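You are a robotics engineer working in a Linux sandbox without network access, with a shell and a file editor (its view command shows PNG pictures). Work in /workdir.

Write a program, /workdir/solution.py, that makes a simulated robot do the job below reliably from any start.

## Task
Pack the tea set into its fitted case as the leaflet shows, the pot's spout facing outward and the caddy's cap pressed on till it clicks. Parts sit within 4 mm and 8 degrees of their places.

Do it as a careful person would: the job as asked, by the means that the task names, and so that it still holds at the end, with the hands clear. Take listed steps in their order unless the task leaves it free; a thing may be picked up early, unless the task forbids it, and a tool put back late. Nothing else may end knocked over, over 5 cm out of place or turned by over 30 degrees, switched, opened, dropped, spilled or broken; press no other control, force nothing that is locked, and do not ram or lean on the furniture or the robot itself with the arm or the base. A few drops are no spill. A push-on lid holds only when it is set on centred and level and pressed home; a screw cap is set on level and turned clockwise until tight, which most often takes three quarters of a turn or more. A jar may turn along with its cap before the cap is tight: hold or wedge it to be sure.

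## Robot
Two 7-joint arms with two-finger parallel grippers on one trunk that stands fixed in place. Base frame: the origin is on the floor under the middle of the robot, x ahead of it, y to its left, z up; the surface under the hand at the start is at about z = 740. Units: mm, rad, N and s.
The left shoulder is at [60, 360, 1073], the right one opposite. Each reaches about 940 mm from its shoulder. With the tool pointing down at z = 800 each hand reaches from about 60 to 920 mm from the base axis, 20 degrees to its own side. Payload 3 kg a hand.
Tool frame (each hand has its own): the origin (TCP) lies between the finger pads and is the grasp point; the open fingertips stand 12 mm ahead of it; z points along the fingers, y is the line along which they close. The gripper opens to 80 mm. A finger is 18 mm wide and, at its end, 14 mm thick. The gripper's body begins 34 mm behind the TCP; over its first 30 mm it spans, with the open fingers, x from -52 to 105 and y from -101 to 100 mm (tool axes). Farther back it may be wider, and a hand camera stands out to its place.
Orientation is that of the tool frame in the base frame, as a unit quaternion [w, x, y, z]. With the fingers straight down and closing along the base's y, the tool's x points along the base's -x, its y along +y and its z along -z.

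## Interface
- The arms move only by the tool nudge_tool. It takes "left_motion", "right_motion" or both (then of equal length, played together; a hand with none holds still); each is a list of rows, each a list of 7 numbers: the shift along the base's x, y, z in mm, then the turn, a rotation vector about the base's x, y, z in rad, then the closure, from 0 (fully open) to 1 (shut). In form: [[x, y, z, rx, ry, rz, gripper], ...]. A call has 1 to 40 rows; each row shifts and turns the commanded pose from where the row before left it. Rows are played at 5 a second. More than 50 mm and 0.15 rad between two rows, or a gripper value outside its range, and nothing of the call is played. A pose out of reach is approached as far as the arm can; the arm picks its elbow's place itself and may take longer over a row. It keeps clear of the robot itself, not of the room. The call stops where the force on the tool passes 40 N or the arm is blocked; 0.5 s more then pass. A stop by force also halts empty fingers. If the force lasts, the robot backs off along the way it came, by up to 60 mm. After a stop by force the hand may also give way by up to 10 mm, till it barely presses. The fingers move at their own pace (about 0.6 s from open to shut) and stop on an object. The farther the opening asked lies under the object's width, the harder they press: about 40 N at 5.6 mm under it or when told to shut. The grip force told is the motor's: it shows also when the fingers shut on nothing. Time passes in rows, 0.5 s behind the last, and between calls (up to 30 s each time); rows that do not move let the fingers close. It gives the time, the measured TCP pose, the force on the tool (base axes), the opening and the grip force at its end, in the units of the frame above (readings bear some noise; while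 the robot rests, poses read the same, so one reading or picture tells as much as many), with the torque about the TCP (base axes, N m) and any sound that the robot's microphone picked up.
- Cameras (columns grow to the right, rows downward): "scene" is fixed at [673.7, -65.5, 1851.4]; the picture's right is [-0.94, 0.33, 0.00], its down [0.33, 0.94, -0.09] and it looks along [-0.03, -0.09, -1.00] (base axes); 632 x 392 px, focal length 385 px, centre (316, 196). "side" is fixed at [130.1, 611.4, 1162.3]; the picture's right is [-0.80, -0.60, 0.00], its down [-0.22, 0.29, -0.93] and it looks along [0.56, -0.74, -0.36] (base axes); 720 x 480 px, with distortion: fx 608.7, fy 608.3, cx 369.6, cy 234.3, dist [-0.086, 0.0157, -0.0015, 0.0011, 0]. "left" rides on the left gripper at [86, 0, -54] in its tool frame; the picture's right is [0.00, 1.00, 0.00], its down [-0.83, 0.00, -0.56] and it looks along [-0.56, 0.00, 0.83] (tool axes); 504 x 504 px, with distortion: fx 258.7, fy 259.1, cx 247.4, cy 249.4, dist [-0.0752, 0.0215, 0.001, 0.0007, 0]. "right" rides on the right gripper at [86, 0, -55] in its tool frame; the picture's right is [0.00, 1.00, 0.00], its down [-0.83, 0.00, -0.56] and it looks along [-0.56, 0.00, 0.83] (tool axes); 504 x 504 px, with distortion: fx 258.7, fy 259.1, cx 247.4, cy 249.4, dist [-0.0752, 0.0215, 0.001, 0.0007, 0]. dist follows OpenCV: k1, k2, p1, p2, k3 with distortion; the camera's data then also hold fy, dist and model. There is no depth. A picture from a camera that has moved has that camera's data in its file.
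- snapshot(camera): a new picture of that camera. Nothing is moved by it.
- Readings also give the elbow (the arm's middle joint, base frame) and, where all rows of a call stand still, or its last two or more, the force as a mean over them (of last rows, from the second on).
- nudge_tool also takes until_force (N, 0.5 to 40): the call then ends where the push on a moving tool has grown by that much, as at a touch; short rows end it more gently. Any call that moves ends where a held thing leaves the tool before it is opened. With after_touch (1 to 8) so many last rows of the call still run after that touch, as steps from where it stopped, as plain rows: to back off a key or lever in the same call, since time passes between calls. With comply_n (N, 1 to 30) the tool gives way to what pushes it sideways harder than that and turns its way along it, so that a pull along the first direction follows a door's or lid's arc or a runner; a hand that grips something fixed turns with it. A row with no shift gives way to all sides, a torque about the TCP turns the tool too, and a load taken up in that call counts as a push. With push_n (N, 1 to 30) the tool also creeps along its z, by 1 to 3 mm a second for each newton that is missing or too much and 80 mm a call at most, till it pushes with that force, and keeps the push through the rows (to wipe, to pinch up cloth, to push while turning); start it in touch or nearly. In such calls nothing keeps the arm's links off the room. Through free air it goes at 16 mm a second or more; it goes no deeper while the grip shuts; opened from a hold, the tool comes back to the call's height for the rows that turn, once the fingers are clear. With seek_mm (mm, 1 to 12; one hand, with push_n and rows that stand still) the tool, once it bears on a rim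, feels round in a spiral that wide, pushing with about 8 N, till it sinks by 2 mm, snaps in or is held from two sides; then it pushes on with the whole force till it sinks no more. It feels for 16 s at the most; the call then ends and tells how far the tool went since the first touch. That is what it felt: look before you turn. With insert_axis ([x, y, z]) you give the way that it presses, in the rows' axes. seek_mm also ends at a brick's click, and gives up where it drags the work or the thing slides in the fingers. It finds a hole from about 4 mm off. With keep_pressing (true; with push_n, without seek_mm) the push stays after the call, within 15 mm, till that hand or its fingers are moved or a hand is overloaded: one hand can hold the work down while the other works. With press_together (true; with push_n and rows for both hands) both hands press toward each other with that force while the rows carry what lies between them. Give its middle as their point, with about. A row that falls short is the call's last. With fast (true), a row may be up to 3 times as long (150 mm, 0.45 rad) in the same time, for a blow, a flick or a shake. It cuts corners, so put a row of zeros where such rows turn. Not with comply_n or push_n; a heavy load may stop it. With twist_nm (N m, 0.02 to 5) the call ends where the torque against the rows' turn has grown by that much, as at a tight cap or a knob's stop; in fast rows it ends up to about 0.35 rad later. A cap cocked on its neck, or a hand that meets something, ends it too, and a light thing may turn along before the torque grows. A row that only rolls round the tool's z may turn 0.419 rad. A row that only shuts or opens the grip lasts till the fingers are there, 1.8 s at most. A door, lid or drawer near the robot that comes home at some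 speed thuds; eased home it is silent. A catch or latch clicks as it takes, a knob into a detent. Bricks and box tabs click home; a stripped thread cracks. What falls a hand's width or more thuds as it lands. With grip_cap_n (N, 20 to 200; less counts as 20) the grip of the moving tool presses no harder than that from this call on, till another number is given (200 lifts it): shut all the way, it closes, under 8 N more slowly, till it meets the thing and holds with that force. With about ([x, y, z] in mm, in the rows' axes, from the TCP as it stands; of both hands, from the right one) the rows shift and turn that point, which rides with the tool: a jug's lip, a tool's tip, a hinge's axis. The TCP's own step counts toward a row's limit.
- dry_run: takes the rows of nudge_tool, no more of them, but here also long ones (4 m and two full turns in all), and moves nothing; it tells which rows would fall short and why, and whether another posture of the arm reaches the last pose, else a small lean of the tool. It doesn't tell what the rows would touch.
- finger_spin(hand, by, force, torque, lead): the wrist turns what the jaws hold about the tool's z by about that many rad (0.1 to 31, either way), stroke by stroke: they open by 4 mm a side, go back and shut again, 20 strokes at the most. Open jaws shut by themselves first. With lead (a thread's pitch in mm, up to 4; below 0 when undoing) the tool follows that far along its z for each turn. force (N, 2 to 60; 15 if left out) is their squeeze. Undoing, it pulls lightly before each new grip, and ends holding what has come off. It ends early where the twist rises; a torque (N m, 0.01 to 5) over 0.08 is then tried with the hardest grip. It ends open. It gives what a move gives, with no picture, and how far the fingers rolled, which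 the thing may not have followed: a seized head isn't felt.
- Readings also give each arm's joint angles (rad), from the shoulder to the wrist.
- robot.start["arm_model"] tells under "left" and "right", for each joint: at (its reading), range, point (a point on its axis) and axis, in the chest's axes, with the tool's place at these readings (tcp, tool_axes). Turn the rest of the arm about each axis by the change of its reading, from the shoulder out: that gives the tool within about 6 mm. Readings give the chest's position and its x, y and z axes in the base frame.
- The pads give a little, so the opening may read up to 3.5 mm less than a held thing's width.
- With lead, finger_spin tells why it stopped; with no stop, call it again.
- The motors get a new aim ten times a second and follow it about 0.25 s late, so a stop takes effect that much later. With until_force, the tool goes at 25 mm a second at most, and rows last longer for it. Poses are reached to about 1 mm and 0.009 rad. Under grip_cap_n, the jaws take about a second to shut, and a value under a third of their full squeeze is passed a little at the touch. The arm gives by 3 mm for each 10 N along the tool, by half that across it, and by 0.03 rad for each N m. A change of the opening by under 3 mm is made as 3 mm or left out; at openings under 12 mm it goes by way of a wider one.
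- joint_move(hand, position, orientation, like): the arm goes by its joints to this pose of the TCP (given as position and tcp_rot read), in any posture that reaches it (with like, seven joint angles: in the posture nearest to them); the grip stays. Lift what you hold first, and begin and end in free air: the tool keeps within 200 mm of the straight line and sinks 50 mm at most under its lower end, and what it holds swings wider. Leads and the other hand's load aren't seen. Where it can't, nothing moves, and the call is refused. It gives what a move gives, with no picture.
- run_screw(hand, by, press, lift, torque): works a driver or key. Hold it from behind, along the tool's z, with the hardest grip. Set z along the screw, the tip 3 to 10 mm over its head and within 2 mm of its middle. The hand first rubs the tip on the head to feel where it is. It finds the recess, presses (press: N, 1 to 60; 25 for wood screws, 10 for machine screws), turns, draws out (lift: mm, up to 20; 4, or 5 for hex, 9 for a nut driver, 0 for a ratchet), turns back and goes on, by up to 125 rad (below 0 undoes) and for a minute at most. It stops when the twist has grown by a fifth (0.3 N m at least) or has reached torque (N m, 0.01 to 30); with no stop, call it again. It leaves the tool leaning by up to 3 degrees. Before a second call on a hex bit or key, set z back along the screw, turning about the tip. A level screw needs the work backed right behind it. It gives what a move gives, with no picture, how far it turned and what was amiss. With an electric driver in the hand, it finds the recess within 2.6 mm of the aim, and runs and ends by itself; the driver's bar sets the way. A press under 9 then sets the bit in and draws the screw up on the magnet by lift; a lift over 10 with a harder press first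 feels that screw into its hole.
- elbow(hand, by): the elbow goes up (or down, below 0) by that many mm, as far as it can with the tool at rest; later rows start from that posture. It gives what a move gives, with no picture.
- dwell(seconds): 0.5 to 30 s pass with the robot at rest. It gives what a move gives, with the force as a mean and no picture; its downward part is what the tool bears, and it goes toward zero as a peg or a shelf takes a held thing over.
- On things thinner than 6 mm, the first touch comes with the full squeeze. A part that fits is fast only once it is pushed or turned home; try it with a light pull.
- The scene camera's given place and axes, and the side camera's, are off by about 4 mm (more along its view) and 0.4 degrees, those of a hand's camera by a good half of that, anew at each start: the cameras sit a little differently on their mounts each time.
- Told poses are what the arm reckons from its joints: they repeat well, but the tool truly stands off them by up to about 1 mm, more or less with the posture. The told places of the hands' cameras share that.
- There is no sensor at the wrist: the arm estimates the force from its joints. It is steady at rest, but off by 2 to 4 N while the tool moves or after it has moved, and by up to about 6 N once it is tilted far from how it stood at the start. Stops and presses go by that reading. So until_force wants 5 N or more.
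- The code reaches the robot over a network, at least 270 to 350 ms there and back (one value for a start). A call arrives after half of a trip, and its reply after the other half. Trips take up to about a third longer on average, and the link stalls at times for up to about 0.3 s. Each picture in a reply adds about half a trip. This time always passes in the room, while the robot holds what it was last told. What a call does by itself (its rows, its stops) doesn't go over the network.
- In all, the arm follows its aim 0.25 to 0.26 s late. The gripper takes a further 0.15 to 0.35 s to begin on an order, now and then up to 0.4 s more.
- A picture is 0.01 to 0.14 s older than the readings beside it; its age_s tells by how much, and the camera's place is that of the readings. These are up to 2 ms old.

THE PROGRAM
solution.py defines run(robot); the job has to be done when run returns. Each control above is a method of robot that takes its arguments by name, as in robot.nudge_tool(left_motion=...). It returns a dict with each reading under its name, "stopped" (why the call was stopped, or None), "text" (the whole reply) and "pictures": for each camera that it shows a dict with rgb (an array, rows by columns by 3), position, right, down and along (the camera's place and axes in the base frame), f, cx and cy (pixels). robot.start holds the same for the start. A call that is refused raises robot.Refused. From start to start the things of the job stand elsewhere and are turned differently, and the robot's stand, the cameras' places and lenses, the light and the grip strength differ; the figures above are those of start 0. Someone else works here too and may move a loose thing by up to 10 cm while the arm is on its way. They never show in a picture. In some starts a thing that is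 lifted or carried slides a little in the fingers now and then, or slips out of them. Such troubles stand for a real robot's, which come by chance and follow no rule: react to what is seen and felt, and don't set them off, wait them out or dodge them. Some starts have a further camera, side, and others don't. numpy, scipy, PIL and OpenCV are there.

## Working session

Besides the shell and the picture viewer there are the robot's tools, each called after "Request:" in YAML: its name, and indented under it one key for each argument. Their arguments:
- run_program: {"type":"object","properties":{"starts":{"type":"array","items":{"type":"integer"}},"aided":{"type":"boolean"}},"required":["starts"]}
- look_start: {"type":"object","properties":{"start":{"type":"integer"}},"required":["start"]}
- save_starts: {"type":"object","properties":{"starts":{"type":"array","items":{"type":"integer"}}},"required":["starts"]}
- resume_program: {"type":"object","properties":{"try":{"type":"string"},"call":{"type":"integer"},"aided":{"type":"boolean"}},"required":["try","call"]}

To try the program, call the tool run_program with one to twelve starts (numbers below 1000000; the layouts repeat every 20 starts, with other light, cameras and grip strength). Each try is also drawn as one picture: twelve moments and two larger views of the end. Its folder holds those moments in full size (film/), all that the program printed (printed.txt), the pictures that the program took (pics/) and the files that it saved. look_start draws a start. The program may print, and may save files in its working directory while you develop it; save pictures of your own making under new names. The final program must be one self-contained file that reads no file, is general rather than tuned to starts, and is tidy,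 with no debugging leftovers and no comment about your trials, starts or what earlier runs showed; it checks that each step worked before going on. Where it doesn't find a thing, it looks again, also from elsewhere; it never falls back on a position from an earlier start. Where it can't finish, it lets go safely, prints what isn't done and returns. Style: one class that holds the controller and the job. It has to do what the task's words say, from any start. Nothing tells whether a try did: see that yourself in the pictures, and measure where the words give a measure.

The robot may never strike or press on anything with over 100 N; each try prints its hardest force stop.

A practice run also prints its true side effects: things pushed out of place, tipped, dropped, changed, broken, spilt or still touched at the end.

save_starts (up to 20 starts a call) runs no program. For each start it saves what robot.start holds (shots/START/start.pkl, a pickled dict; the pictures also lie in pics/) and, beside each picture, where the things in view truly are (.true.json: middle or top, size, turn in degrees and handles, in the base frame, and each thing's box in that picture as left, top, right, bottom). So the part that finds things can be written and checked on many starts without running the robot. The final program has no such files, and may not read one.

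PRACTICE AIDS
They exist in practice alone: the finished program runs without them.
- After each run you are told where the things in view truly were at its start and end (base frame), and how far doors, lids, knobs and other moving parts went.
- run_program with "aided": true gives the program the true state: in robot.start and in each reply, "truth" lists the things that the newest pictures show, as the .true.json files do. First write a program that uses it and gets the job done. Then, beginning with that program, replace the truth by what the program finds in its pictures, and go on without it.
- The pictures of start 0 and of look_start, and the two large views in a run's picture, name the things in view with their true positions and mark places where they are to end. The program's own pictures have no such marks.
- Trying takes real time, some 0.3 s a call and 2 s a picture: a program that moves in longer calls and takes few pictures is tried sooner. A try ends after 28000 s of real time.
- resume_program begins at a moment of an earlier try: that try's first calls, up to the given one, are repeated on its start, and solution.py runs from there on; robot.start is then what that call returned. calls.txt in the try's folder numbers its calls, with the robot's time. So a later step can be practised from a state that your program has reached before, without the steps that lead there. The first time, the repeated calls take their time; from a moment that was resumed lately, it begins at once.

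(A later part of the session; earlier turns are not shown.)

```bash
cd /workdir && cat src/p4.py
```

```text
# ---------------------------------------------------------------- finding things

# Tints, less the foam's tint in the same camera: mean and spread.
PAINTS = {'foam': [(0, 0, 0), (0.14, 0.14, 0.6)], 'paper': [(-0.82, 0.02, 1.2), (0.1, 0.12, 0.4)],
          'clay': [(-0.4, -0.12, 0.1), (0.07, 0.08, 0.55)], 'green': [(-1.02, -0.05, 0.3), (0.09, 0.1, 0.8)],
          'glaze': [(-0.84, 0.01, 0.7), (0.08, 0.08, 0.6)], 'blue': [(-1.2, 0.65, -0.3), (0.3, 0.25, 0.7)],
          'brass': [(-0.55, -0.65, 0.2), (0.12, 0.3, 0.8)], 'steel': [(-0.74, 0, 0.3), (0.1, 0.16, 0.7)],
          'bamboo': [(-0.59, -0.38, 0.65), (0.08, 0.11, 0.45)], 'cane': [(-0.52, -0.42, 0.7), (0.08, 0.12, 0.4)],
          'cleft': [(-0.33, -0.9, -0.3), (0.17, 0.25, 0.7)],
          'bristle': [(-0.66, -0.07, 0), (0.09, 0.12, 0.5)], 'shade': [(-0.7, -0.1, -0.3), (0.5, 0.5, 1.0)]}
USUAL_FOAM = np.array([0.9, -0.2, 3.85])
EDGE_DIRECTIONS = 8
TILE = 36.0
LEAN = 20
LEAST_SUPPORT, GOOD_SUPPORT = 0.4, 0.62


def tint(rgb):
    """log(red / green), log(blue / green) and log(brightness)."""
    return np.log(rgb + 4) @ np.array([[1, 0, 1 / 3], [-1, -1, 1 / 3], [0, 1, 1 / 3]], np.float32)


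def likeness(tints, paint):
    mean, spread = np.array(PAINTS[paint], np.float32)
    return 1 / (1 + (np.sum(((tints - mean) / spread) ** 2, -1) / 4) ** 2)


def facing_skin(shape, eye, count):
    """Numbers of up to count surface samples that face the eye (in the shape's frame)."""
    numbers = np.flatnonzero(np.sum(unit(eye - shape.skin) * shape.normals, 1) > 0.35)
    numbers = numbers[np.linspace(0, len(numbers) - 1, min(count, len(numbers))).astype(int)]
    return numbers[~hidden(shape, eye, shape.skin[numbers])]


def tints_of(view, shape, frame, blockers, count):
    """The tints that the view shows at surface samples of the shape, and the paints of these."""
    numbers = facing_skin(shape, carry(inverse(frame), view.camera[:3, 3]), count)
    numbers = numbers[in_sight(view, carry(frame, shape.skin[numbers]), blockers)]
    return tint(look_up(view.rgb, project(view, carry(frame, shape.skin[numbers])))) - view.foam, shape.paints[numbers]


def support(shape, frame, views, blockers=(), odds=1.0):
    """How well the views bear out a shape at a pose: shares of matching edges and colour, mm of edge seen."""
    seen, matched, colours = 1e-6, 0.0, []
    for view in views:
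        numbers, weights = edges_in_sight(view, shape, frame, blockers)
        if len(numbers):
            offsets, strengths, slopes = match_edges(view, carry(frame, shape.points[numbers]),
                                                     shape.tangents[numbers] @ frame[:3, :3].T, 1.5)
            slack = 0.6 + 0.4 * np.linalg.norm(slopes, axis=1)
            matched += weights @ (sureness(strengths) * np.exp(-0.5 * (offsets / slack) ** 2))
            seen += weights.sum()
            tints, paints = tints_of(view, shape, frame, blockers, 60)
            colours += [likeness(tints[paints == paint], paint) for paint in set(paints)]
    colour = np.concatenate(colours).mean() if colours else 0.0
    return Record(edges=matched / seen, colour=colour, seen=seen,
                  score=odds * matched / (seen + 15) * min(1, 0.15 + 1.15 * colour))


def best_plate(shape, paint, frames, views):
    """The frame at which the plate covers its paint in the views and has none of it round its border."""
    border = subdivide(shape.corners, np.roll(shape.corners, -1, 0), 20.0)[0]
    inside = shape.skin[np.random.default_rng(0).choice(len(shape.skin), 150)]
    points = np.vstack([border * 0.95, inside, border * 1.1])
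    signs = np.r_[np.ones(len(border) + len(inside)), -np.ones(len(border)) * 2]
    frames = np.array(frames)
    world = points @ frames[:, :3, :3].transpose(0, 2, 1) + frames[:, None, :3, 3]
    scores = sum(look_up((likeness(tint(view.rgb) - view.foam, paint) - 0.3) * view.free, project(view, world)) @ signs
                 for view in views)
    return frames[np.argmax(scores)]


def match_case(case, views):
    """The pose within about 100 mm and 35 degrees of the given one at which the case covers the views' foam."""
    for shifts, yaws in ((np.arange(-96, 97, 12), np.arange(-32, 33, 8)), (np.arange(-12, 13, 3), np.arange(-8, 9, 2))):
        frames = [case @ pose((x, y, 0), turn(Z, yaw)) for x, y, yaw in product(shifts, shifts, yaws)]
        case = best_plate(CASE, 'foam', frames, views)
    return case


def spot_case(view):
    """The case's rough pose, or None where the view does not show it."""
    points = np.array(list(product(np.arange(250, 1000, 5), np.arange(-600, 600, 5), [CASE_TOP])))
    foam = look_up(likeness(tint(view.rgb) - view.foam, 'foam') * view.free, project(view, points)) > 0.5
    if foam.sum() < 500:
        return None
    case = match_case(pose(np.median(points[foam], 0)), [view])
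    case = fit(CASE, case, [view], (20, 20, 1, 1e-4, 1e-4, 5), (6, 6, 4, 3, 2, 2))
    return case if support(CASE, align_case(case, view), [view]).edges > 0.45 else None


def find_bench(case, views):
    """The case with the tray under it and the leaflet behind it."""
    tray = fit(TRAY, case @ pose((6.5, 0, -CASE_HEIGHT)), views, (20, 20, 0.001, 1e-4, 1e-4, 3), (10, 8, 6, 4, 2, 2),
               [(CASE, case)])
    slope = pose(rotation=turn(Y, -LEAFLET_SLOPE)) @ pose(LEAFLET_OUTLINE[0, 0] * X)
    feet = [case @ pose((x, y, -CASE_HEIGHT - TRAY_THICKNESS), turn(Z, yaw))
            for x, y, yaw in product(range(130, 260, 10), range(-180, 181, 15), range(-12, 13, 4))]
    leaflet = best_plate(LEAFLET, 'paper', [foot @ slope for foot in feet], views)
    return Record(case=case, tray=tray, leaflet=fit(LEAFLET, leaflet, views, (10, 10, 3, 1, 1, 4), (10, 8, 6, 4, 2, 2)))


def standing(kind, rotation):
    """The pose in which a part so turned touches a level surface with its middle over the origin."""
    shape = SHAPES[kind]
    return pose([*-(rotation @ shape.middle)[:2], -(shape.corners @ rotation[2]).min()], rotation)


@cache
def likely_poses(kind, fallen):
    """Groups of poses over the origin: those in which the part rests or, if it has fallen, any at all."""
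    if fallen:
        turns, lifts = Rotation.random(2400, 0).as_matrix(), np.linspace(-28, 40, 2400)
        return np.split(np.array([raised(standing(kind, each), lift) for each, lift in zip(turns, lifts)]), 6)
    symmetry, groups = KINDS[kind].symmetry, []
    for tilt in KINDS[kind].rests + ((LEAN,) if symmetry == ROUND else ()):
        yaws = np.arange(0, 360 / (symmetry if tilt % 180 == 0 else 1), 600 / SHAPES[kind].radius)
        groups.append(np.array([standing(kind, turn(Z, yaw) @ turn(X, tilt)) for yaw in yaws]))
    return groups


@cache
def template(kind, direction):
    """Edge samples, their tangents, surface samples and their paints' numbers as seen from a direction."""
    shape = SHAPES[kind]
    eye = shape.middle + 270 * unit(np.array(direction, float))
    numbers, weights = outline(shape, eye)
    numbers = numbers[np.searchsorted(np.cumsum(weights), (np.arange(40) + 0.5) / 40 * weights.sum())]
    skin = facing_skin(shape, eye, 60)
    skin = skin[np.linspace(0, len(skin) - 1, 16).astype(int)]
    return (np.vstack([shape.points[numbers], shape.skin[skin]]), shape.tangents[numbers],
            [list(PAINTS).index(paint) for paint in shape.paints[skin]])


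def evidence(view, plain):
    """Maps (0 to 255) of how well each pixel bears out an edge of each direction, and then each paint."""
    normals = ring(1, 2 * EDGE_DIRECTIONS)[:EDGE_DIRECTIONS].astype(np.float32)
    ceiling = np.where(cv2.erode(plain, np.ones((3, 3))), 1, 0.3).astype(np.float32)
    edges = [cv2.dilate(sureness(contrast(view.tensor, normal) / 1.5), np.ones((3, 3))) for normal in normals]
    edges = [np.minimum(cv2.GaussianBlur(edge, (0, 0), 1.2), ceiling) for edge in edges]
    tints = tint(cv2.blur(view.rgb, (3, 3))) - view.foam
    return (255 * np.where(view.free, edges + [likeness(tints, paint) for paint in PAINTS], 0.3)).astype(np.uint8)


def match_templates(view, maps, kind, frames, steps):
    """Scores of a kind of part in one view, for each of the frames shifted by each of the steps."""
    eyes = np.einsum('ni,nij->nj', view.camera[:3, 3] - frames[:, :3, 3], frames[:, :3, :3]) - SHAPES[kind].middle
    points, tangents, paints = map(np.array, zip(*[template(kind, tuple(direction))
                                                   for direction in np.rint(5 * unit(eyes)).astype(int).tolist()]))
    points, tangents = (vectors @ frames[:, :3, :3].transpose(0, 2, 1) for vectors in (points, tangents))
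    points += frames[:, None, :3, 3]
    pixels = project(view, points)
    along = project(view, points[:, :40] + tangents) - pixels[:, :40]
    directions = np.rint(np.arctan2(along[..., 0], -along[..., 1]) / np.pi * EDGE_DIRECTIONS).astype(int)
    layers = np.hstack([directions % EDGE_DIRECTIONS, EDGE_DIRECTIONS + paints])
    middle = points.mean((0, 1))
    shifts = np.rint(project(view, middle + steps) - project(view, middle)).astype(int) @ [1, maps.shape[2]]
    pixels = np.rint(pixels).astype(int)
    places = np.ravel_multi_index((layers, pixels[..., 1], pixels[..., 0]), maps.shape, mode='clip')
    values = maps.take(places[..., None] + shifts, mode='clip')
    return values[:, :40].mean(1) / 255 * (0.2 + 0.8 * values[:, 40:].mean(1) / 255)


def proposals(views, plain, kinds, spots, bench, fallen):
    """Roughly placed parts that rest near the spots; edges count where the views in plain are free."""
    maps = [evidence(view, other.free) for view, other in zip(views, plain)]
    pixels = [project(view, spots + 15 * Z) for view in views]
    chosen = [best_views(views, spot + 15 * Z, 3) for spot in spots]
    grid = np.array(list(product(*[np.arange(1.5 - TILE / 2, TILE / 2, 3)] * 2, [0])))

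    def peaks(layers, blur, window):
        """For each view, the strongest patch of the layers near each spot."""
        return np.array([look_up(cv2.dilate(cv2.blur(each[layers].max(0), (blur, blur)), np.ones((window, window))), at)
                         for each, at in zip(maps, pixels)]) / 255

    busy = peaks(slice(EDGE_DIRECTIONS), 31, 31)
    for kind in kinds:
        paints = set(SHAPES[kind].paints) - {'shade'}
        coloured = peaks([EDGE_DIRECTIONS + list(PAINTS).index(paint) for paint in paints], 9, 55)
        for number, (spot, seeing) in enumerate(zip(spots, chosen)):
            if seeing and busy[seeing, number].mean() > 0.3 and coloured[seeing, number].mean() > 0.45:
                steps = grid + (ground(bench, spot + grid) - spot[2])[:, None] * Z
                for group in likely_poses(kind, fallen):
                    frames = pose(spot) @ group
                    scores = np.mean([match_templates(views[k], maps[k], kind, frames, steps) for k in seeing], 0)
                    frame, step = np.unravel_index(np.argmax(scores), scores.shape)
                    yield Record(kind=kind, frame=pose(steps[step]) @ frames[frame], score=scores[frame, step])


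def middle_of(part):
    return carry(part.frame, SHAPES[part.kind].middle)


def tilt_of(frame):
    return angle_between(frame[:3, 2], Z)


def best_views(views, point, count):
    """Numbers of the views that show the point best."""
    offsets = [np.linalg.norm(project(view, point) - view.centre) for view in views]
    costs = [np.linalg.norm(view.camera[:3, 3] - point) * (1 + (off / 300) ** 2) for view, off in zip(views, offsets)]
    return [k for k in np.argsort(costs) if look_up(views[k].free, project(views[k], point))][:count]


def floor(bench, points):
    """Height of the table or the tray under the points."""
    return bench.tray[2, 3] - TRAY_THICKNESS * (depth_in(TRAY_OUTLINE, carry(inverse(bench.tray), points)) < 0)


def depth_in_case(bench, points):
    return depth_in(CASE_OUTLINE, carry(inverse(bench.case), points))


def ground(bench, points):
    """Height of the table, the tray or the case under the points."""
    return np.where(depth_in_case(bench, points) > 0, bench.case[2, 3], floor(bench, points))


def spots_round(bench, centre, reach):
    """Points on the bench, a tile apart, within a reach (along x and y) of a centre and clear of the leaflet."""
    lines = [middle + np.arange(-half, half + 1, TILE) for middle, half in zip(centre, reach)]
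    spots = np.array(list(product(*lines, [0])))
    spots[:, 2] = ground(bench, spots)
    on_leaflet = carry(inverse(bench.leaflet), spots)
    return spots[(on_leaflet[:, 2] > 10) | (np.abs(on_leaflet[:, 1]) > LEAFLET_OUTLINE[0, 1] + 20)]


def tipped_to(frame, tilt, centre):
    """The frame turned the shortest way about its point centre till its z stands at the tilt."""
    rotation = turn(unit(np.cross(frame[:3, 2], Z)), tilt_of(frame) - tilt) @ frame[:3, :3]
    return pose(carry(frame, centre) - rotation @ centre, rotation)


def nearest_rest(kind, tilt):
    return min(np.abs(KINDS[kind].rests), key=lambda rest: abs(rest - tilt))


def rested(kind, frame, bench):
    """The nearest pose in which the part lies still on a level surface."""
    shape = SHAPES[kind]
    frame = tipped_to(frame, nearest_rest(kind, tilt_of(frame)), shape.middle)
    corners = carry(frame, shape.corners)
    return pose(Z * (ground(bench, carry(frame, [shape.middle]))[0] - corners[:, 2].min())) @ frame


def refine(kind, frame, views, blockers, bench, reaches=(5, 4, 3, 2, 1.5, 1.5)):
    """A part fitted to the views from a rough pose: lying still, unless it clearly leans on something."""
    shape = SHAPES[kind]
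    still = fit(shape, rested(kind, frame, bench), views, (10, 10, 0.6, 0.1, 0.1, 15), reaches, blockers)
    leaning = fit(shape, frame, views, (10, 10, 5, 10, 10, 15), reaches, blockers)
    corners = carry(leaning, shape.corners)
    afloat = abs(np.min(corners[:, 2] - ground(bench, corners))) > 4 and depth_in_case(bench, corners).max() < 0
    fits = [Record(kind=kind, frame=each, still=each is still, support=support(shape, each, views, blockers, odds))
            for each, odds in ((still, 1.0), (leaning, 0.7 if afloat else 0.9))]
    return max(fits, key=lambda part: part.support.score)


def lookalikes(kind, frame):
    """The pose itself and the turned or upended ones in which the part looks much the same."""
    centre = pose(SHAPES[kind].middle * Z)
    return [frame @ centre @ pose(rotation=turn(Z, yaw) @ turn(X, roll)) @ inverse(centre)
            for yaw, roll in [(0, 0), *KINDS[kind].lookalikes]]


def polish(part, views, blockers, bench):
    """The best fit near a part's pose; several views also decide between the poses that look alike."""
    def best(frames):
        fits = [refine(part.kind, frame, views, blockers, bench, (4, 3, 2, 1.5)) for frame in frames]
        return max(fits + [part], key=lambda each: each.support.score * (1 + 0.06 * each.frame[2, 2]))

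    spread = np.r_[4, 4, 2, np.full(3, 4 / SHAPES[part.kind].radius)]
    jolts = np.random.default_rng(0).normal(0, spread, (3, 5, 6))
    for stage in range(4):
        if stage % 3 == 0 and len(views) > 1:
            part = best(lookalikes(part.kind, part.frame))
        if stage % 3 == 0 and part.kind in BARS:
            part = best([part.frame @ pose(shift * X) for shift in (-24, -16, -8, 8, 16, 24)])
        if part.support.score > GOOD_SUPPORT or stage == 3:
            return part
        part = best([twisted(part.frame, jolt) for jolt in jolts[stage]])


def fit_at_goal(kind, goal, views, blockers):
    """The support and the pose of a part that sits at a goal, is turned there, or has caught on the rim."""
    def fitted(start, spread, odds):
        frame = fit(SHAPES[kind], start, views, spread, (5, 4, 3, 2, 1.5, 1.5), blockers)
        return support(SHAPES[kind], frame, views, blockers, odds), frame

    turned = [each for each in lookalikes(kind, goal)[1:] if tilt_of(each) < 90]
    fits = [fitted(goal, (2, 2, 2, 2, 2, 4), 1.0)] + [fitted(each, (2, 2, 2, 2, 2, 4), 0.92) for each in turned]
    if max(seen.edges for seen, _ in fits) < 0.72:
        for side, rise in product(np.c_[ring(1, 8), np.zeros(8)], (0, 6, 12)):
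            tilt = np.degrees(np.arctan2(rise, (SHAPES[kind].corners @ side).max()))
            start = goal @ pose(rise * Z + (3 * side if rise == 0 else 0), turn(np.cross(side, Z), tilt))
            fits.append(fitted(start, (5, 5, 4, 8, 8, 6), 0.85))
    return max(fits, key=lambda each: each[0].score)


def overlaps(part, others):
    """Whether much of the part's surface touches or enters one of the others."""
    shape = SHAPES[part.kind]
    points = carry(part.frame, shape.skin[::len(shape.skin) // 60])
    for other in others:
        if np.linalg.norm(middle_of(other) - middle_of(part)) < shape.radius + SHAPES[other.kind].radius:
            gaps = SHAPES[other.kind].tree.query(carry(inverse(other.frame), points), distance_upper_bound=6)[0]
            if np.mean(gaps < 6) > 0.25:
                return True
    return False


def without_bench(view, bench):
    """The view less the long edges of the tray, the case and the leaflet, which could pass for a part's."""
    free = view.free.copy()
    for frame, border, z in [(bench.tray, TRAY_OUTLINE, 0), (bench.tray, TRAY_OUTLINE, -TRAY_THICKNESS),
                             (bench.case, CASE_OUTLINE, 0), (bench.case, CASE_OUTLINE, -CASE_HEIGHT),
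                             (bench.case, FOAM_OUTLINE, 0), (bench.leaflet, LEAFLET_OUTLINE, 0)]:
        corners = carry(frame, np.c_[border, np.full(len(border), z)])
        points = subdivide(corners, np.roll(corners, -1, 0), 10.0)[0]
        cv2.polylines(free, [np.rint(project(view, points)).astype(np.int32)], True, 0, 3)
    return Record(**{**vars(view), 'free': free})


def search(wanted, views, spots, known, bench, fallen=False):
    """Parts of the wanted kinds (a list with one entry for each part) that lie near the spots."""
    masked = [without_bench(view, bench) for view in views]
    rough = list(proposals(views, masked, set(wanted), spots, bench, fallen))
    blockers = [(CASE, bench.case)] + [(SHAPES[part.kind], part.frame) for part in known]
    found, doubtful = [], []

    def looks_at(part):
        return [masked[k] for k in best_views(views, middle_of(part), 4)]

    def room_for(part):
        return (wanted.count(part.kind) > sum(other.kind == part.kind for other in found)
                and abs(depth_in_case(bench, [middle_of(part)])[0]) > 8 and not overlaps(part, known + found))

    def consider(part):
        part = polish(part, looks_at(part), blockers, bench)
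        if part.support.score > LEAST_SUPPORT and room_for(part):
            found.append(part)
            blockers.append((SHAPES[part.kind], part.frame))

    for kind in KINDS:
        tried = []
        for part in sorted((each for each in rough if each.kind == kind), key=lambda each: -each.score)[:300]:
            repeats = sum(np.linalg.norm(place - middle_of(part)) < 25 for place in tried)
            if part.score > 0.25 and len(tried) < 10 + 4 * wanted.count(kind) and repeats < 4 and room_for(part):
                tried.append(middle_of(part))
                part = refine(kind, part.frame, looks_at(part), blockers, bench)
                if part.support.score > GOOD_SUPPORT:
                    consider(part)
                else:
                    doubtful.append(part)
    for part in sorted(doubtful, key=lambda each: -each.support.score):
        if part.support.score > 0.25 and room_for(part):
            consider(part)
    return found
```

```bash
cd /workdir && cat src/p5.py
```

```text
# ---------------------------------------------------------------- planning

SIDES = {'left': 1, 'right': -1}
SHOULDER = np.array([60.0, 360.0])
DOWN = np.diag([-1.0, 1.0, -1.0])
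CAMERA_LEAN = 34.2
SHORTEST_REACH, LONGEST_REACH = 315.0, 800.0
WIDEST_TWIST, WIDEST_LEAN = 140.0, 84.0
PITCHES = (0, -18, 18, -27, 27, -38, 38, -46, 46, -54, 54)
STEEP = 35.0
ARM_RADIUS = 115.0
RELEASE = 4.5


def from_shoulder(hand, point):
    return point[:2] - SHOULDER * [1, SIDES[hand]]


def heading_of(hand, tool):
    """The tool's turn about the vertical, and how far that is from the middle of the wrist's range."""
    ahead, aside = from_shoulder(hand, tool[:3, 3])
    middle = np.degrees(np.arctan2(aside, ahead)) - 45 * SIDES[hand]
    _, _, z, w = Rotation.from_matrix(tool[:3, :3] @ DOWN).as_quat()
    twist = (np.degrees(2 * np.arctan2(z, w)) - middle + 180) % 360 - 180
    return middle + twist, twist


def lean_of(tool):
    return angle_between(tool[:3, 2], -Z)


def path(hand, start, end, stride, swing=0.12):
    """Tool poses along a straight line, turning the way round that the wrist allows."""
    def state(tool):
        heading = heading_of(hand, tool)[0]
        lean = Rotation.from_matrix(turn(Z, -heading) @ tool[:3, :3] @ DOWN).as_rotvec()
        return np.r_[tool[:3, 3], np.radians(heading), lean]

    first, change = state(start), state(end) - state(start)
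    count = max(np.linalg.norm(change[:3]) / stride, (abs(change[3]) + np.linalg.norm(change[4:])) / swing, 1)
    states = first + np.linspace(0, 1, int(np.ceil(count - 1e-6)) + 1)[1:, None] * change
    return [pose(each[:3], turn(Z, np.degrees(each[3])) @ Rotation.from_rotvec(each[4:]).as_matrix() @ DOWN)
            for each in states]


def looking(camera, tilt, heading, mount):
    """The tool pose that puts its camera at a place, with its view tilted from straight down."""
    rotation = turn(Z, heading) @ turn(Y, CAMERA_LEAN - tilt) @ DOWN
    return pose(camera - rotation @ mount[:3, 3], rotation)


def strain(hand, tool):
    """How awkward a pose is for the arm; infinite where it is out of reach."""
    distance = np.linalg.norm(from_shoulder(hand, carry(tool, -230 * Z)))
    twist, lean = abs(heading_of(hand, tool)[1]), lean_of(tool)
    across, outward = -SIDES[hand] * tool[1, 3], tool[:2, 2] @ unit(from_shoulder(hand, tool[:3, 3]))
    if not SHORTEST_REACH < distance < LONGEST_REACH or twist > WIDEST_TWIST or lean > WIDEST_LEAN + 3 or across > 300:
        return np.inf
    excess = np.maximum([(distance - 640) / 110, (345 - distance) / 30, twist / 130, (across - 150) / 100,
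                         (outward - 0.55) / 0.25], 0)
    return excess @ excess + lean / 25


def walls(border, heights):
    corners = np.c_[border, np.zeros(len(border))]
    points = subdivide(corners, np.roll(corners, -1, 0), 4.0)[0]
    return np.vstack([points + height * Z for height in heights])


def obstacles(bench, parts):
    """Points on everything that stands on the table."""
    case = np.vstack([CASE.skin, CASE.points, walls(CASE_OUTLINE, range(0, -int(CASE_HEIGHT), -6))])
    clouds = [carry(bench.case, case), carry(bench.leaflet, LEAFLET.skin)]
    return np.vstack(clouds + [carry(part.frame, SHAPES[part.kind].skin[::2]) for part in parts])


def clearance(tool, boxes, cloud):
    """The least distance, up to 20, between the points and boxes that ride with the tool."""
    local, least = carry(inverse(tool), cloud), 20.0
    local = local[np.all((local > boxes[:, 0].min(0) - least) & (local < boxes[:, 1].max(0) + least), 1)]
    for low, high in boxes:
        outside = np.maximum(low - local, local - high)
        outside = outside[(outside[:, 0] < least) & (outside[:, 1] < least) & (outside[:, 2] < least)]
        distances = np.linalg.norm(np.maximum(outside, 0), axis=1) + np.minimum(outside.max(1, initial=-99), 0)
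        least = distances.min(initial=least)
    return least


def headroom(tool, boxes, bench):
    """The least height of the boxes over the table and the tray."""
    corners = carry(tool, box_corners(boxes))
    return np.min(corners[:, 2] - floor(bench, corners))


def crowding(tool, boxes, cloud, bench, least):
    """How tight a pose is for the hand; infinite where it has less room than the least."""
    height = headroom(tool, boxes, bench) - lean_of(tool) / 25
    room = clearance(tool, boxes, cloud) if height > 1 else -1
    return 6 / (room + 1) + 2 / height if room > least else np.inf


def route(hand, start, end, boxes, cloud, bench, stride):
    """Poses that lead up from the start and across to over the end, as low as the way is clear."""
    steep = max(lean_of(start), lean_of(end)) > STEEP
    for height in np.arange(CASE_TOP + 170 if steep else min(max(start[2, 3], end[2, 3]), CASE_TOP + 130), 1200, 12):
        first, last = (raised(tool, max(height - tool[2, 3], 0)) for tool in (start, end))
        if all(headroom(tool, boxes, bench) > 12 and clearance(tool, boxes, cloud) > 12
               for tool in [first] + path(hand, first, last, 25, 0.2)):
            return path(hand, start, first, stride / 2) + [first] + path(hand, first, last, stride)
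    raise RuntimeError('no clear way for the hand')


def between_pads(kind, tool, margin=0):
    """The points of a part that lie between the pads, in the frame of a tool that is given in the part's."""
    local = carry(inverse(tool), np.vstack([SHAPES[kind].skin, SHAPES[kind].corners]))
    return local[(np.abs(local[:, 0]) < 9 + margin) & (np.abs(local[:, 2] - 1.5) < 10.5 + margin)]


def fits_round(kind, tool, width):
    return clearance(tool, hand_boxes(width + 6, width + 6), SHAPES[kind].skin) > 2


@cache
def packing_grips(kind):
    """Ways to hold a part for packing it: the tool's pose in the part's frame and the width between the pads."""
    grips = []
    for azimuth, pitch, (deeper, risk) in product(KINDS[kind].azimuths, (0, -20, 20), ((4, 0), (0, 0.5), (-2, 3))):
        rotation = turn(Z, azimuth) @ turn(Y, pitch) @ DOWN
        tool = pose(KINDS[kind].hold * Z + (KINDS[kind].reach + deeper - FINGERTIP) * rotation[:, 2], rotation)
        width = 2 * np.abs(between_pads(kind, tool)[:, 1]).max()
        askew = abs((azimuth + 90) % 180 - 90) if KINDS[kind].symmetry == 1 else 0
        if fits_round(kind, tool, width):
            grips.append(Record(tool=tool, width=width, cost=risk + askew / 60))
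    return grips


def relay_grips(part, rolls):
    """Ways to hold a part as it lies; the more opposite and square the spots under the pads, the better."""
    kind, frame = part.kind, part.frame
    axis = frame[:3, 2] if tilt_of(frame) % 177 > 3 and KINDS[kind].symmetry != 1 else frame[:3, 0]
    first, aside = np.degrees(np.arctan2(axis[1], axis[0])), 0.4 * SHAPES[kind].radius
    centre, bottom = carry(frame, SHAPES[kind].middle * Z), carry(frame, SHAPES[kind].corners)[:, 2].min()
    for heading, roll, pitch, x, z in product(range(0, 360, 15), rolls, PITCHES, (0, -aside, aside), range(0, -25, -4)):
        rotation = turn(Z, first + heading) @ turn(X, roll) @ turn(Y, pitch) @ DOWN
        tool = pose(centre + rotation @ (x, 0, z), rotation)
        tips = carry(tool, [(-9, 0, FINGERTIP), (9, 0, FINGERTIP)])[:, 2].min()
        tool = inverse(frame) @ raised(tool, max(bottom + 2 + abs(pitch) / 25 - tips, 0))
        inner, points, outer = (between_pads(kind, tool, margin) for margin in (-3, 0, 3))
        if len(inner) > 10:
            low, high = points[:, 1].min(), points[:, 1].max()
            one, other = points[points[:, 1] < low + 1, ::2], points[points[:, 1] > high - 1, ::2]
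            width, tool = high - low, tool @ pose((low + high) / 2 * Y)
            skew = cKDTree(one).query(other)[0].min() / max(width, 12)
            slope = (np.ptp(outer[:, 1]) - np.ptp(inner[:, 1])) / 12
            if 5 < width < 71 and skew < 0.5 and slope < 1 and fits_round(kind, tool, width):
                shaky = skew > 0.25 or slope > 0.5
                yield Record(tool=tool, width=width, cost=np.hypot(x, z) / 12 + 10 * skew + 4 * slope + 15 * shaky)


def uprighted(kind, grip):
    """The pose over the origin from which a grip lets the part go best, to end upright on a level, and its cost."""
    held, stances = inverse(grip.tool)[:3, :3], []
    ideal = np.degrees(np.arctan2(held[0, 2], -held[2, 2]))
    corners = carry(grip.tool, box_corners(hand_boxes(grip.width, grip.width + 12)))
    for pitch in [*np.clip(ideal, *np.outer((-1, 1), np.linspace(WIDEST_LEAN, 60, 5))), *PITCHES]:
        frame = standing(kind, turn(Y, pitch) @ DOWN @ held)
        drop = max(1.2 + abs(pitch) / 25 - carry(frame, corners)[:, 2].min(), 0)
        rest = nearest_rest(kind, tilt_of(frame) + 18)
        stances.append((raised(frame, drop), rest / 6 + tilt_of(frame) / 8 + drop / 3))
    return min(stances, key=lambda each: each[1])


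def squared(grip, planned):
    """A part's pose in the hand after the pads have centred it and turned it square to themselves."""
    across = grip[:3, :3] @ planned[:3, 1]
    rotation = turn(unit(np.cross(across, Y)), angle_between(across, Y)) @ grip[:3, :3]
    return pose(carry(grip, planned[:3, 3]) * [1, 0, 1] - rotation @ planned[:3, 3], rotation)


def pick_options(part, grips, hands, cloud, bench):
    """The grips for which there is room round the part, with the hand, the opening and the cost of each."""
    corners = carry(part.frame, SHAPES[part.kind].corners)
    sunk = np.clip(np.max(floor(bench, corners) - corners[:, 2]), 0, 2.5)
    for grip in grips:
        tool = raised(part.frame @ grip.tool, sunk)
        able = [hand for hand in hands if strain(hand, tool) < np.inf]
        if able and abs(tool[2, 1]) < 0.45:
            for play, least, fear in ((16, 2, 0), (9, 2, 1.5), (5, 0.5, 4)):
                opening = min(grip.width + play, FULL_GAP)
                boxes = hand_boxes(grip.width, opening)
                cost = crowding(tool, boxes, cloud, bench, least)
                if cost < np.inf and clearance(raised(tool, 22), boxes, cloud) > least:
                    cost += grip.cost + fear + 8 * abs(tool[2, 1])
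                    yield from (Record(part=part, hand=hand, grip=grip, pick=raised(tool, -sunk), opening=opening,
                                       cost=cost + strain(hand, tool)) for hand in able)
                    break


def letting_go(tool, width, cloud, bench, highest=5):
    """The least height over a pose at which the fingers have room to open, and its cost."""
    for drop in range(highest + 1):
        cost = crowding(raised(tool, drop), hand_boxes(width - 1, width + RELEASE), cloud, bench, 0.3)
        if cost < np.inf:
            return drop, min(cost, 3) + drop / 2
    return 0, np.inf


def plans(picks, goals, cloud, bench, direct):
    """Picks paired with the goals that their grips allow, the best first; goals(grip) gives (frame, cost)."""
    costs, paired = {}, []
    for pick in picks:
        for goal, extra in goals(pick.grip):
            tool = goal @ pick.grip.tool
            key = (pick.hand, *np.round(tool[:3].ravel(), 2))
            if key not in costs:
                costs[key] = strain(pick.hand, tool)
                if costs[key] < np.inf:
                    costs[key] += letting_go(tool, pick.grip.width, cloud, bench)[1]
            if costs[key] < np.inf:
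                swing = abs(heading_of(pick.hand, tool)[0] - heading_of(pick.hand, pick.pick)[0]) / 300
                cost = pick.cost + costs[key] + extra + swing
                paired.append(Record(**{**vars(pick), 'cost': cost}, goal=goal, place=tool, direct=direct))
    return sorted(paired, key=lambda plan: plan.cost)


def spins(kind, goal, count=24):
    """The goal in each of up to count turns about its own z that leave the part as it was."""
    count = min(KINDS[kind].symmetry, count)
    return [goal @ pose(rotation=turn(Z, 360 * k / count)) for k in range(count)]


def free_spots(part, goal, cloud, bench):
    """A few level, open places to set a part down on its way to a goal, each with its cost."""
    spots = spots_round(bench, bench.tray[:2, 3] - (55, 0), (162, 486))
    radius = np.linalg.norm(SHAPES[part.kind].corners[:, :2], axis=1).max()
    room = cKDTree(cloud[:, :2]).query(spots[:, :2])[0] - radius
    reach = np.linalg.norm([from_shoulder(hand, goal[:3, 3]) for hand in SIDES], axis=1)
    taker = list(SIDES)[np.argmin(reach)]
    chosen = []
    for spot, free in zip(spots, room):
        level = abs(depth_in(TRAY_OUTLINE, carry(inverse(bench.tray), [spot]))[0]) > radius + 5
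        if free > 18 and level and depth_in_case(bench, [spot])[0] < 0:
            far = max(np.linalg.norm(from_shoulder(taker, spot)) - 660, 0)
            chosen.append((spot, 40 / min(free, 60) + (far / 50) ** 2 + np.linalg.norm(spot - middle_of(part)) / 250))
    return sorted(chosen, key=lambda each: each[1])[:6]


def packing_plans(picks, kind, goal, cloud, bench):
    goals = [(each, 0) for each in spins(kind, goal)]
    return plans(picks, lambda grip: goals, cloud, bench, True)


def direct_plans(part, goal, hands, cloud, bench):
    """Ways to take a part straight to its goal."""
    picks = pick_options(part, packing_grips(part.kind), hands, cloud, bench)
    return packing_plans(picks, part.kind, goal, cloud, bench)


def set_down_plans(picks, part, goal, cloud, bench):
    """Ways to stand a part on a free spot, as upright as can be and turned so that it can go on to its goal."""
    spots, onward = free_spots(part, goal, cloud, bench), []
    for pick in picks:
        pick.grip.stance, cost = uprighted(part.kind, pick.grip)
        pick.cost += cost
    if KINDS[part.kind].symmetry == 1:
        onward = packing_plans([Record(hand=hand, grip=grip, pick=goal @ grip.tool, cost=grip.cost) for hand, grip in
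                                product(SIDES, packing_grips(part.kind))], part.kind, goal, cloud, bench)[:20]

    def goals(grip):
        for (spot, cost), yaw in product(spots, range(0, 360, 45)):
            frame = pose(spot, turn(Z, yaw)) @ grip.stance
            yield frame, cost + min([12] + [plan.cost + strain(plan.hand, frame @ plan.grip.tool) for plan in onward])

    return plans(sorted(picks, key=lambda pick: pick.cost)[:24], goals, cloud, bench, False)


def relay_plans(part, goal, hands, cloud, bench):
    """Ways to take a part that can't go straight to its goal and stand it somewhere better."""
    picks = list(pick_options(part, [*packing_grips(part.kind), *relay_grips(part, [0])], hands, cloud, bench))
    if all(pick.cost > 7 for pick in picks):
        picks += pick_options(part, relay_grips(part, [-12, 12, -24, 24]), hands, cloud, bench)
    return set_down_plans(picks, part, goal, cloud, bench)
```

```bash
cd /workdir && sed -n 1,360p src/p6.py
```

```text
# ---------------------------------------------------------------- the job

# Camera places (offset from the case's top for the left hand, tilt, heading) for the first looks at the case.
CASE_LOOKS = [((-60, 0, 230), 15, 0), ((-150, 0, 170), 40, 0), ((-30, 110, 180), 30, -80), ((-70, -90, 180), 30, 45)]
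# Camera offsets (x, y) for the left hand's half of the table, and others for looking again.
SURVEYS = [[(-10, 230), (-10, 430), (-110, 430), (-110, 230), (-210, 230), (-210, 430)],
           [(-260, 80), (-120, 80), (20, 140), (40, 330), (30, 520), (-150, 560), (-160, 330), (-290, 330)]]
LOOKOUTS = [((450, -60, 1140), 0), ((430, -220, 1170), 20), ((380, 60, 1200), 0), ((500, 0, 1200), -20)]
SURVEY_HEIGHT = 235.0
PARKING = np.array([400.0, 440.0, 1080.0])
TOUCH = 7.0
SQUEEZE = 40.0
HARDEST_PRESS = 34.0
SIDEWAYS_GIVE = 0.15
ATTEMPTS = 14


class TeaSetPacker:
    """Moves the two hands, keeps track of where everything is and packs the parts one by one."""

    def __init__(self, robot):
        self.robot, self.reading = robot, robot.start
        self.opening = dict.fromkeys(SIDES, FULL_GAP)
        self.offset = {hand: np.zeros(3) for hand in SIDES}
        self.mount = {hand: inverse(self.tool(hand)) @ camera_pose(robot.start['pictures'][hand]) for hand in SIDES}
        self.mount_error = {hand: pose() for hand in SIDES}
        self.foam = dict.fromkeys(SIDES, USUAL_FOAM)
        self.bench = None
        self.loose, self.lost, self.packed = [], [], {}
        self.load = None
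        self.doubts, self.misses = [], []
        self.stock_taken = self.clicked = self.handled = self.inspection_due = False

    # -- moving

    def tool(self, hand):
        w, x, y, z = self.reading[f'{hand}_tcp_rot']
        return pose(self.reading[f'{hand}_position'] + self.offset[hand], Rotation.from_quat([x, y, z, w]).as_matrix())

    def gap(self, hand):
        return self.reading[f'{hand}_finger_gap']

    def force(self, hand):
        return np.array(self.reading[f'{hand}_wrist_force'])

    def rows(self, hand, poses):
        closure = float(np.clip(1 - self.opening[hand] / FULL_GAP, 0, 1))
        return [[*twist_between(a, b).tolist(), closure] for a, b in zip([self.tool(hand)] + poses, poses)]

    def play(self, hand, poses, **options):
        """Moves the hand through the poses and tells whether it got to the last one unhindered."""
        rows = self.rows(hand, poses)
        for first in range(0, len(rows), 40):
            self.reading = self.robot.nudge_tool(**{f'{hand}_motion': rows[first:first + 40]}, **options)
            self.clicked |= any(line.startswith('heard') and ('snap' in line or 'click' in line)
                                for line in self.reading['text'].splitlines())
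            stopped = self.reading['stopped']
            self.check_load(stopped or '')
            if stopped:
                return False
        miss = twist_between(self.tool(hand), poses[-1])
        return np.linalg.norm(miss[:3]) < 5 and np.linalg.norm(miss[3:]) < 0.04

    def slide(self, hand, target, stride, **options):
        """Moves the hand in a straight line and lets it settle."""
        return self.play(hand, path(hand, self.tool(hand), target, stride) + [target] * 2, **options)

    def feel(self, hand, target, stride=4):
        """Moves the hand slowly in a straight line and tells whether it got there without a touch."""
        return self.slide(hand, target, stride, until_force=TOUCH)

    def lift(self, hand, height, stride=8):
        self.slide(hand, raised(self.tool(hand), height), stride)

    def boxes(self, hand):
        """Boxes round the hand and what it holds."""
        boxes = hand_boxes(*sorted([self.gap(hand), self.opening[hand] or self.gap(hand)]))
        if self.load and self.load.hand == hand:
            corners = carry(self.load.grip, SHAPES[self.load.kind].corners)
            boxes = np.concatenate([boxes, [[corners.min(0), corners.max(0)]]])
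        return boxes

    def arm_room(self, hand, sink):
        """How far the middle of the forearm would be from everything, were the hand to sink by so much."""
        model = self.robot.start['arm_model'][hand]
        roll = turn(Z, np.degrees(model['at'][6] - self.reading[f'{hand}_joint angles'][6]))
        wrist = carry(self.tool(hand), roll @ model['tool_axes'] @ np.subtract(model['point'][5], model['tcp']))
        forearm = np.linspace(wrist, self.reading[f'{hand}_elbow'], 12) - sink * Z
        return min(cKDTree(self.cloud()).query(forearm)[0].min(), np.min(forearm[:, 2] - floor(self.bench, forearm)))

    def make_room_for_arm(self, hand, sink):
        """Raises the elbow if a leaning hand could not otherwise sink by so much."""
        if self.arm_room(hand, sink) < ARM_RADIUS:
            self.reading = self.robot.elbow(hand=hand, by=250)
        if self.arm_room(hand, sink) < ARM_RADIUS:
            self.misses += [self.tool(hand)] * 3
            raise RuntimeError(f'the {hand} arm has no room to come down')

    def travel(self, hand, target):
        """Moves the hand over everything to the target; near the table it comes down by feel."""
        poses = [self.tool(hand)]
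        if self.bench:
            stride = 30 if self.load else 45
            poses = route(hand, poses[0], target, self.boxes(hand), self.cloud(), self.bench, stride)
        if lean_of(target) > STEEP:
            self.play(hand, poses + poses[-1:])
            self.make_room_for_arm(hand, self.tool(hand)[2, 3] - target[2, 3] + 30)
            poses = path(hand, self.tool(hand), poses[-1], 30)
        if target[2, 3] < min(poses[-1][2, 3] - 1, CASE_TOP + 100):
            arrived = self.play(hand, poses + poses[-1:]) and self.feel(hand, target, 5)
        else:
            arrived = self.play(hand, poses + path(hand, poses[-1], target, 30) + [target] * 2)
        if not arrived:
            raise RuntimeError(f'the {hand} hand was held up on its way')

    def reaches(self, hand, targets):
        poses = []
        for target in targets:
            poses += path(hand, (poses or [self.tool(hand)])[-1], target, 120, 0.8)
        return 'fall short' not in self.robot.dry_run(**{f'{hand}_motion': self.rows(hand, poses)})['text']

    def set_fingers(self, hand, opening):
        self.opening[hand] = opening
        self.play(hand, [self.tool(hand)], grip_cap_n=SQUEEZE)

    def park(self, hand):
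        parking = pose(PARKING * [1, SIDES[hand], 1], DOWN)
        if np.linalg.norm(twist_between(self.tool(hand), parking)) > 6:
            self.travel(hand, parking)

    def take_over(self, hand):
        """Gets the other hand out of this one's way."""
        self.park(next(other for other in SIDES if other != hand))

    def nearest_hand(self, point):
        return min(SIDES, key=lambda hand: np.linalg.norm(from_shoulder(hand, point)))

    # -- looking

    def view_of(self, hand, picture):
        camera = camera_pose(picture)
        return make_view(picture, camera @ inverse(self.mount[hand]), camera @ self.mount_error[hand], self.gap(hand),
                         self.foam[hand])

    def picture(self, hand):
        """A new picture; from it on, the tool's place is reckoned so as to agree with the camera's."""
        picture = self.robot.snapshot(camera=hand)['pictures'][hand]
        self.offset[hand] += (camera_pose(picture) @ inverse(self.mount[hand]) - self.tool(hand))[:3, 3]
        return picture

    def look(self, hand):
        return self.view_of(hand, self.picture(hand))

    def pictures_from(self, hand, stations):
        """Pictures from those of the (camera place, tilt, heading) that the hand can reach."""
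        self.take_over(hand)
        self.opening[hand] = FULL_GAP
        for camera, tilt, heading in stations:
            tool = looking(np.array(camera, float), tilt, heading, self.mount[hand])
            clear = not self.bench or clearance(tool, self.boxes(hand), self.cloud()) > 15
            if clear and self.reaches(hand, [tool]):
                self.travel(hand, tool)
                yield self.picture(hand)

    def views_from(self, hand, stations):
        return [self.view_of(hand, picture) for picture in self.pictures_from(hand, stations)]

    def close_views(self, hand, point):
        """Views of a point from near by, from two sides."""
        stations = [(point + turn(Z, heading) @ (-110, 0, 150), 36, heading)
                    for heading in np.array([0, -60, 45, -120, 90]) * SIDES[hand]]
        return [self.view_of(hand, picture) for picture in islice(self.pictures_from(hand, stations), 2)]

    def survey(self, hand, offsets):
        return self.views_from(hand, [(self.bench.case[:3, 3] + (x, y * SIDES[hand], SURVEY_HEIGHT), 23, 0)
                                      for x, y in offsets])

    # -- knowing where things are

    def parts(self, without=None):
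        return [part for part in [*self.packed.values(), *self.loose] if part is not without]

    def cloud(self, without=None):
        return obstacles(self.bench, self.parts(without))

    def blockers(self, without=None):
        return [(SHAPES[part.kind], part.frame) for part in self.parts(without)] + [(CASE, self.bench.case)]

    def missing(self):
        """The kinds of the parts whose places are not known."""
        kinds = [step.kind for step in STEPS]
        for part in self.parts() + ([self.load] if self.load else []):
            kinds.remove(part.kind)
        return kinds

    def find_case(self):
        for picture in self.pictures_from('right', [(camera, 22, heading) for camera, heading in LOOKOUTS]):
            view = self.view_of('right', picture)
            case = spot_case(view)
            if case is not None:
                return case, view
        raise RuntimeError('the case was not found')

    def calibrate_on(self, hand, case, doubt):
        """Learns how the hand's camera sits and how it shows the foam; gives the case's pose and the views."""
        side, self.mount_error[hand] = SIDES[hand], pose()
        pictures = list(self.pictures_from(hand, [(case[:3, 3] + np.array(offset) * [1, side, 1], tilt, heading * side)
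                                                  for offset, tilt, heading in CASE_LOOKS]))
        views = [self.view_of(hand, picture) for picture in pictures]
        case, self.mount_error[hand] = calibrate(views, case, doubt)
        if len(views) < 2 or support(CASE, case, views).edges < 0.55:
            raise RuntimeError(f'the {hand} camera does not show the case clearly')
        tints = [tints_of(view, CASE, case, (), 200)[0] + view.foam for view in views]
        self.foam[hand] = np.median(np.vstack(tints), 0)
        return case, [self.view_of(hand, picture) for picture in pictures]

    def take_stock(self):
        """Finds the case, the tray, the leaflet and the parts."""
        case, lookout = self.find_case()
        views = []
        for hand, doubt in (('right', (100, 100, 1)), ('left', (1, 1, 0.7))):
            case, close = self.calibrate_on(hand, case, doubt)
            self.bench = find_bench(case, close + views + [lookout])
            views += self.survey(hand, SURVEYS[0])
        self.bench = find_bench(case, close + views + [lookout])
        self.search_table(views)
        self.stock_taken = True

    def search_table(self, views, fallen=False):
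        spots = spots_round(self.bench, self.bench.tray[:2, 3] - (35, 0), (306, 612))
        self.loose += search(self.missing(), views, spots, self.parts(), self.bench, fallen)

    def search_near(self, point):
        """Looks round a point for the missing parts, whether they stand or lie on something."""
        top = np.r_[point[:2], CASE_TOP + SURVEY_HEIGHT - 25]
        views = self.views_from(self.nearest_hand(point), [(top + (x, y, 0), tilt, 0) for x, y, tilt in
                                                           ((-150, 0, 28), (-60, 85, 20), (0, 0, 12), (-60, -85, 20))])
        self.track_case(views)
        for fallen, reach in ((False, 162), (True, 126)):
            if views and self.missing():
                spots = spots_round(self.bench, point[:2], (reach, reach))
                found = search(self.missing(), views, spots, self.parts(), self.bench, fallen)
                self.loose += [part for part in found if part.support.score > 0.5 - 0.05 * fallen]

    def find_missing(self):
        """Looks for the parts whose places are not known: where they were last seen, then all over the table."""
        while self.lost:
            part = self.lost.pop()
            if part.kind == STEPS[self.due()].kind and np.linalg.norm((middle_of(part) - self.goal()[:3, 3])[:2]) < 60:
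                self.check_place(self.nearest_hand(middle_of(part)), part)
            if part.kind in self.missing():
                self.search_near(middle_of(part))
        views = []
        for offsets in SURVEYS:
            if self.missing():
                views += [view for hand in SIDES for view in self.survey(hand, offsets)]
                self.track_case(views)
                self.search_table(views)
        for y in (-75, 75):
            if self.missing():
                self.search_near(carry(self.bench.case, (0, y, 0)))
        if self.missing():
            self.search_table(views, fallen=True)

    def track_case(self, views):
        """Brings the case's pose, and with it those of the packed parts, up to date; tells whether it shows."""
        old, blockers = self.bench.case, self.blockers()[:-1]
        if self.load:
            blockers.append((SHAPES[self.load.kind], views[0].tool @ self.load.grip))
        for moved in (False, True):
            if support(CASE, old, views, blockers).seen < 150:
                break
            start = match_case(old, views) if moved else old
            case = fit(CASE, start, views, (5, 5, 0.1, 1e-4, 1e-4, 2.5), (5, 4, 2, 1.5), blockers)
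            if support(CASE, case, views, blockers).edges > 0.45:
                for part in self.packed.values():
                    part.frame = case @ inverse(old) @ part.frame
                self.bench.case = case
                return True
        return False

    def forget(self, part):
        """Notes that a part has to be looked for anew."""
        self.loose = [other for other in self.loose if other is not part]
        self.lost.append(part)
        self.doubts.append(middle_of(part))

    def lose(self, part, trouble):
        """Gives up the present attempt, to look for a part anew."""
        self.forget(part)
        raise RuntimeError(f'the {part.kind} {trouble}')

    def doubt(self, part):
        """Gives up on a part that a view does not show, unless a search has already borne out its place."""
        if all(np.linalg.norm(place - middle_of(part)) > 4 for place in self.doubts):
            self.lose(part, 'is not where it was')

    def study(self, part, views, thoroughly=False):
        """Tells whether the newest view shows a loose part, and if so brings its pose up to date."""
        blockers = self.blockers(part)
        fitted = refine(part.kind, part.frame, views, blockers, self.bench)
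        if thoroughly:
            fitted = polish(fitted, views, blockers, self.bench)
        seen = support(SHAPES[part.kind], fitted.frame, views[-1:], blockers)
        if seen.score + seen.edges > 0.72:
            part.frame = fitted.frame
        return part.frame is fitted.frame

    def check_neighbours(self, part, view):
        for other in self.loose:
            if other is not part and np.linalg.norm(middle_of(other) - middle_of(part)) < 200:
                blockers = self.blockers(other)
                if support(SHAPES[other.kind], other.frame, [view], blockers).seen > 4 * SHAPES[other.kind].radius:
                    seen = refine(other.kind, other.frame, [view], blockers, self.bench).support
                    if seen.score + seen.edges < 0.55:
                        self.doubt(other)

    # -- picking up

    def due(self):
        """The number of the first step that is not done, or None."""
        return next((number for number in range(len(STEPS)) if number not in self.packed), None)

    def goal(self, number=None):
        """Where the part of a step, by default the next, belongs."""
        step = STEPS[self.due() if number is None else number]
        if step.onto is None:
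            return self.bench.case @ step.frame
        goal = self.goal(step.onto) @ step.frame
        if step.onto in self.packed:
            goal[:2, 3] = carry(self.packed[step.onto].frame, step.frame[:3, 3])[:2]
        return goal

    def goal_for(self, kind):
        """Where the next part of a kind belongs."""
        return self.goal(next(n for n, step in enumerate(STEPS) if step.kind == kind and n not in self.packed))

    def first_in_reach(self, options):
        """The best of the plans that its arm can carry out, or None; poses like those tried in vain rank lower."""
        def cost(plan):
            return plan.cost + 1.5 * sum(np.sum(tool[:3, :3] * miss[:3, :3]) > 2.96
                                         for tool, miss in product((plan.pick, plan.place), self.misses))

        options = sorted(options, key=cost)
        for rank in sorted({int(1.3 ** power) - 1 for power in range(30)}):
            if rank < len(options):
                plan = options[rank]
                self.take_over(plan.hand)
                if self.reaches(plan.hand, [raised(plan.pick, 90), plan.pick, raised(plan.pick, 90),
                                            raised(plan.place, 80), plan.place]):
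                    return plan
        return None

    def choose(self, parts, hands=tuple(SIDES)):
        """The best plan for any of the parts, or None."""
        due = [part for part in parts if part.kind == STEPS[self.due()].kind]
        for planner, candidates in ((direct_plans, due), (relay_plans, parts)):
            plan = self.first_in_reach(plan for part in candidates for plan in
                                       planner(part, self.goal_for(part.kind), hands, self.cloud(part), self.bench))
            if plan:
```

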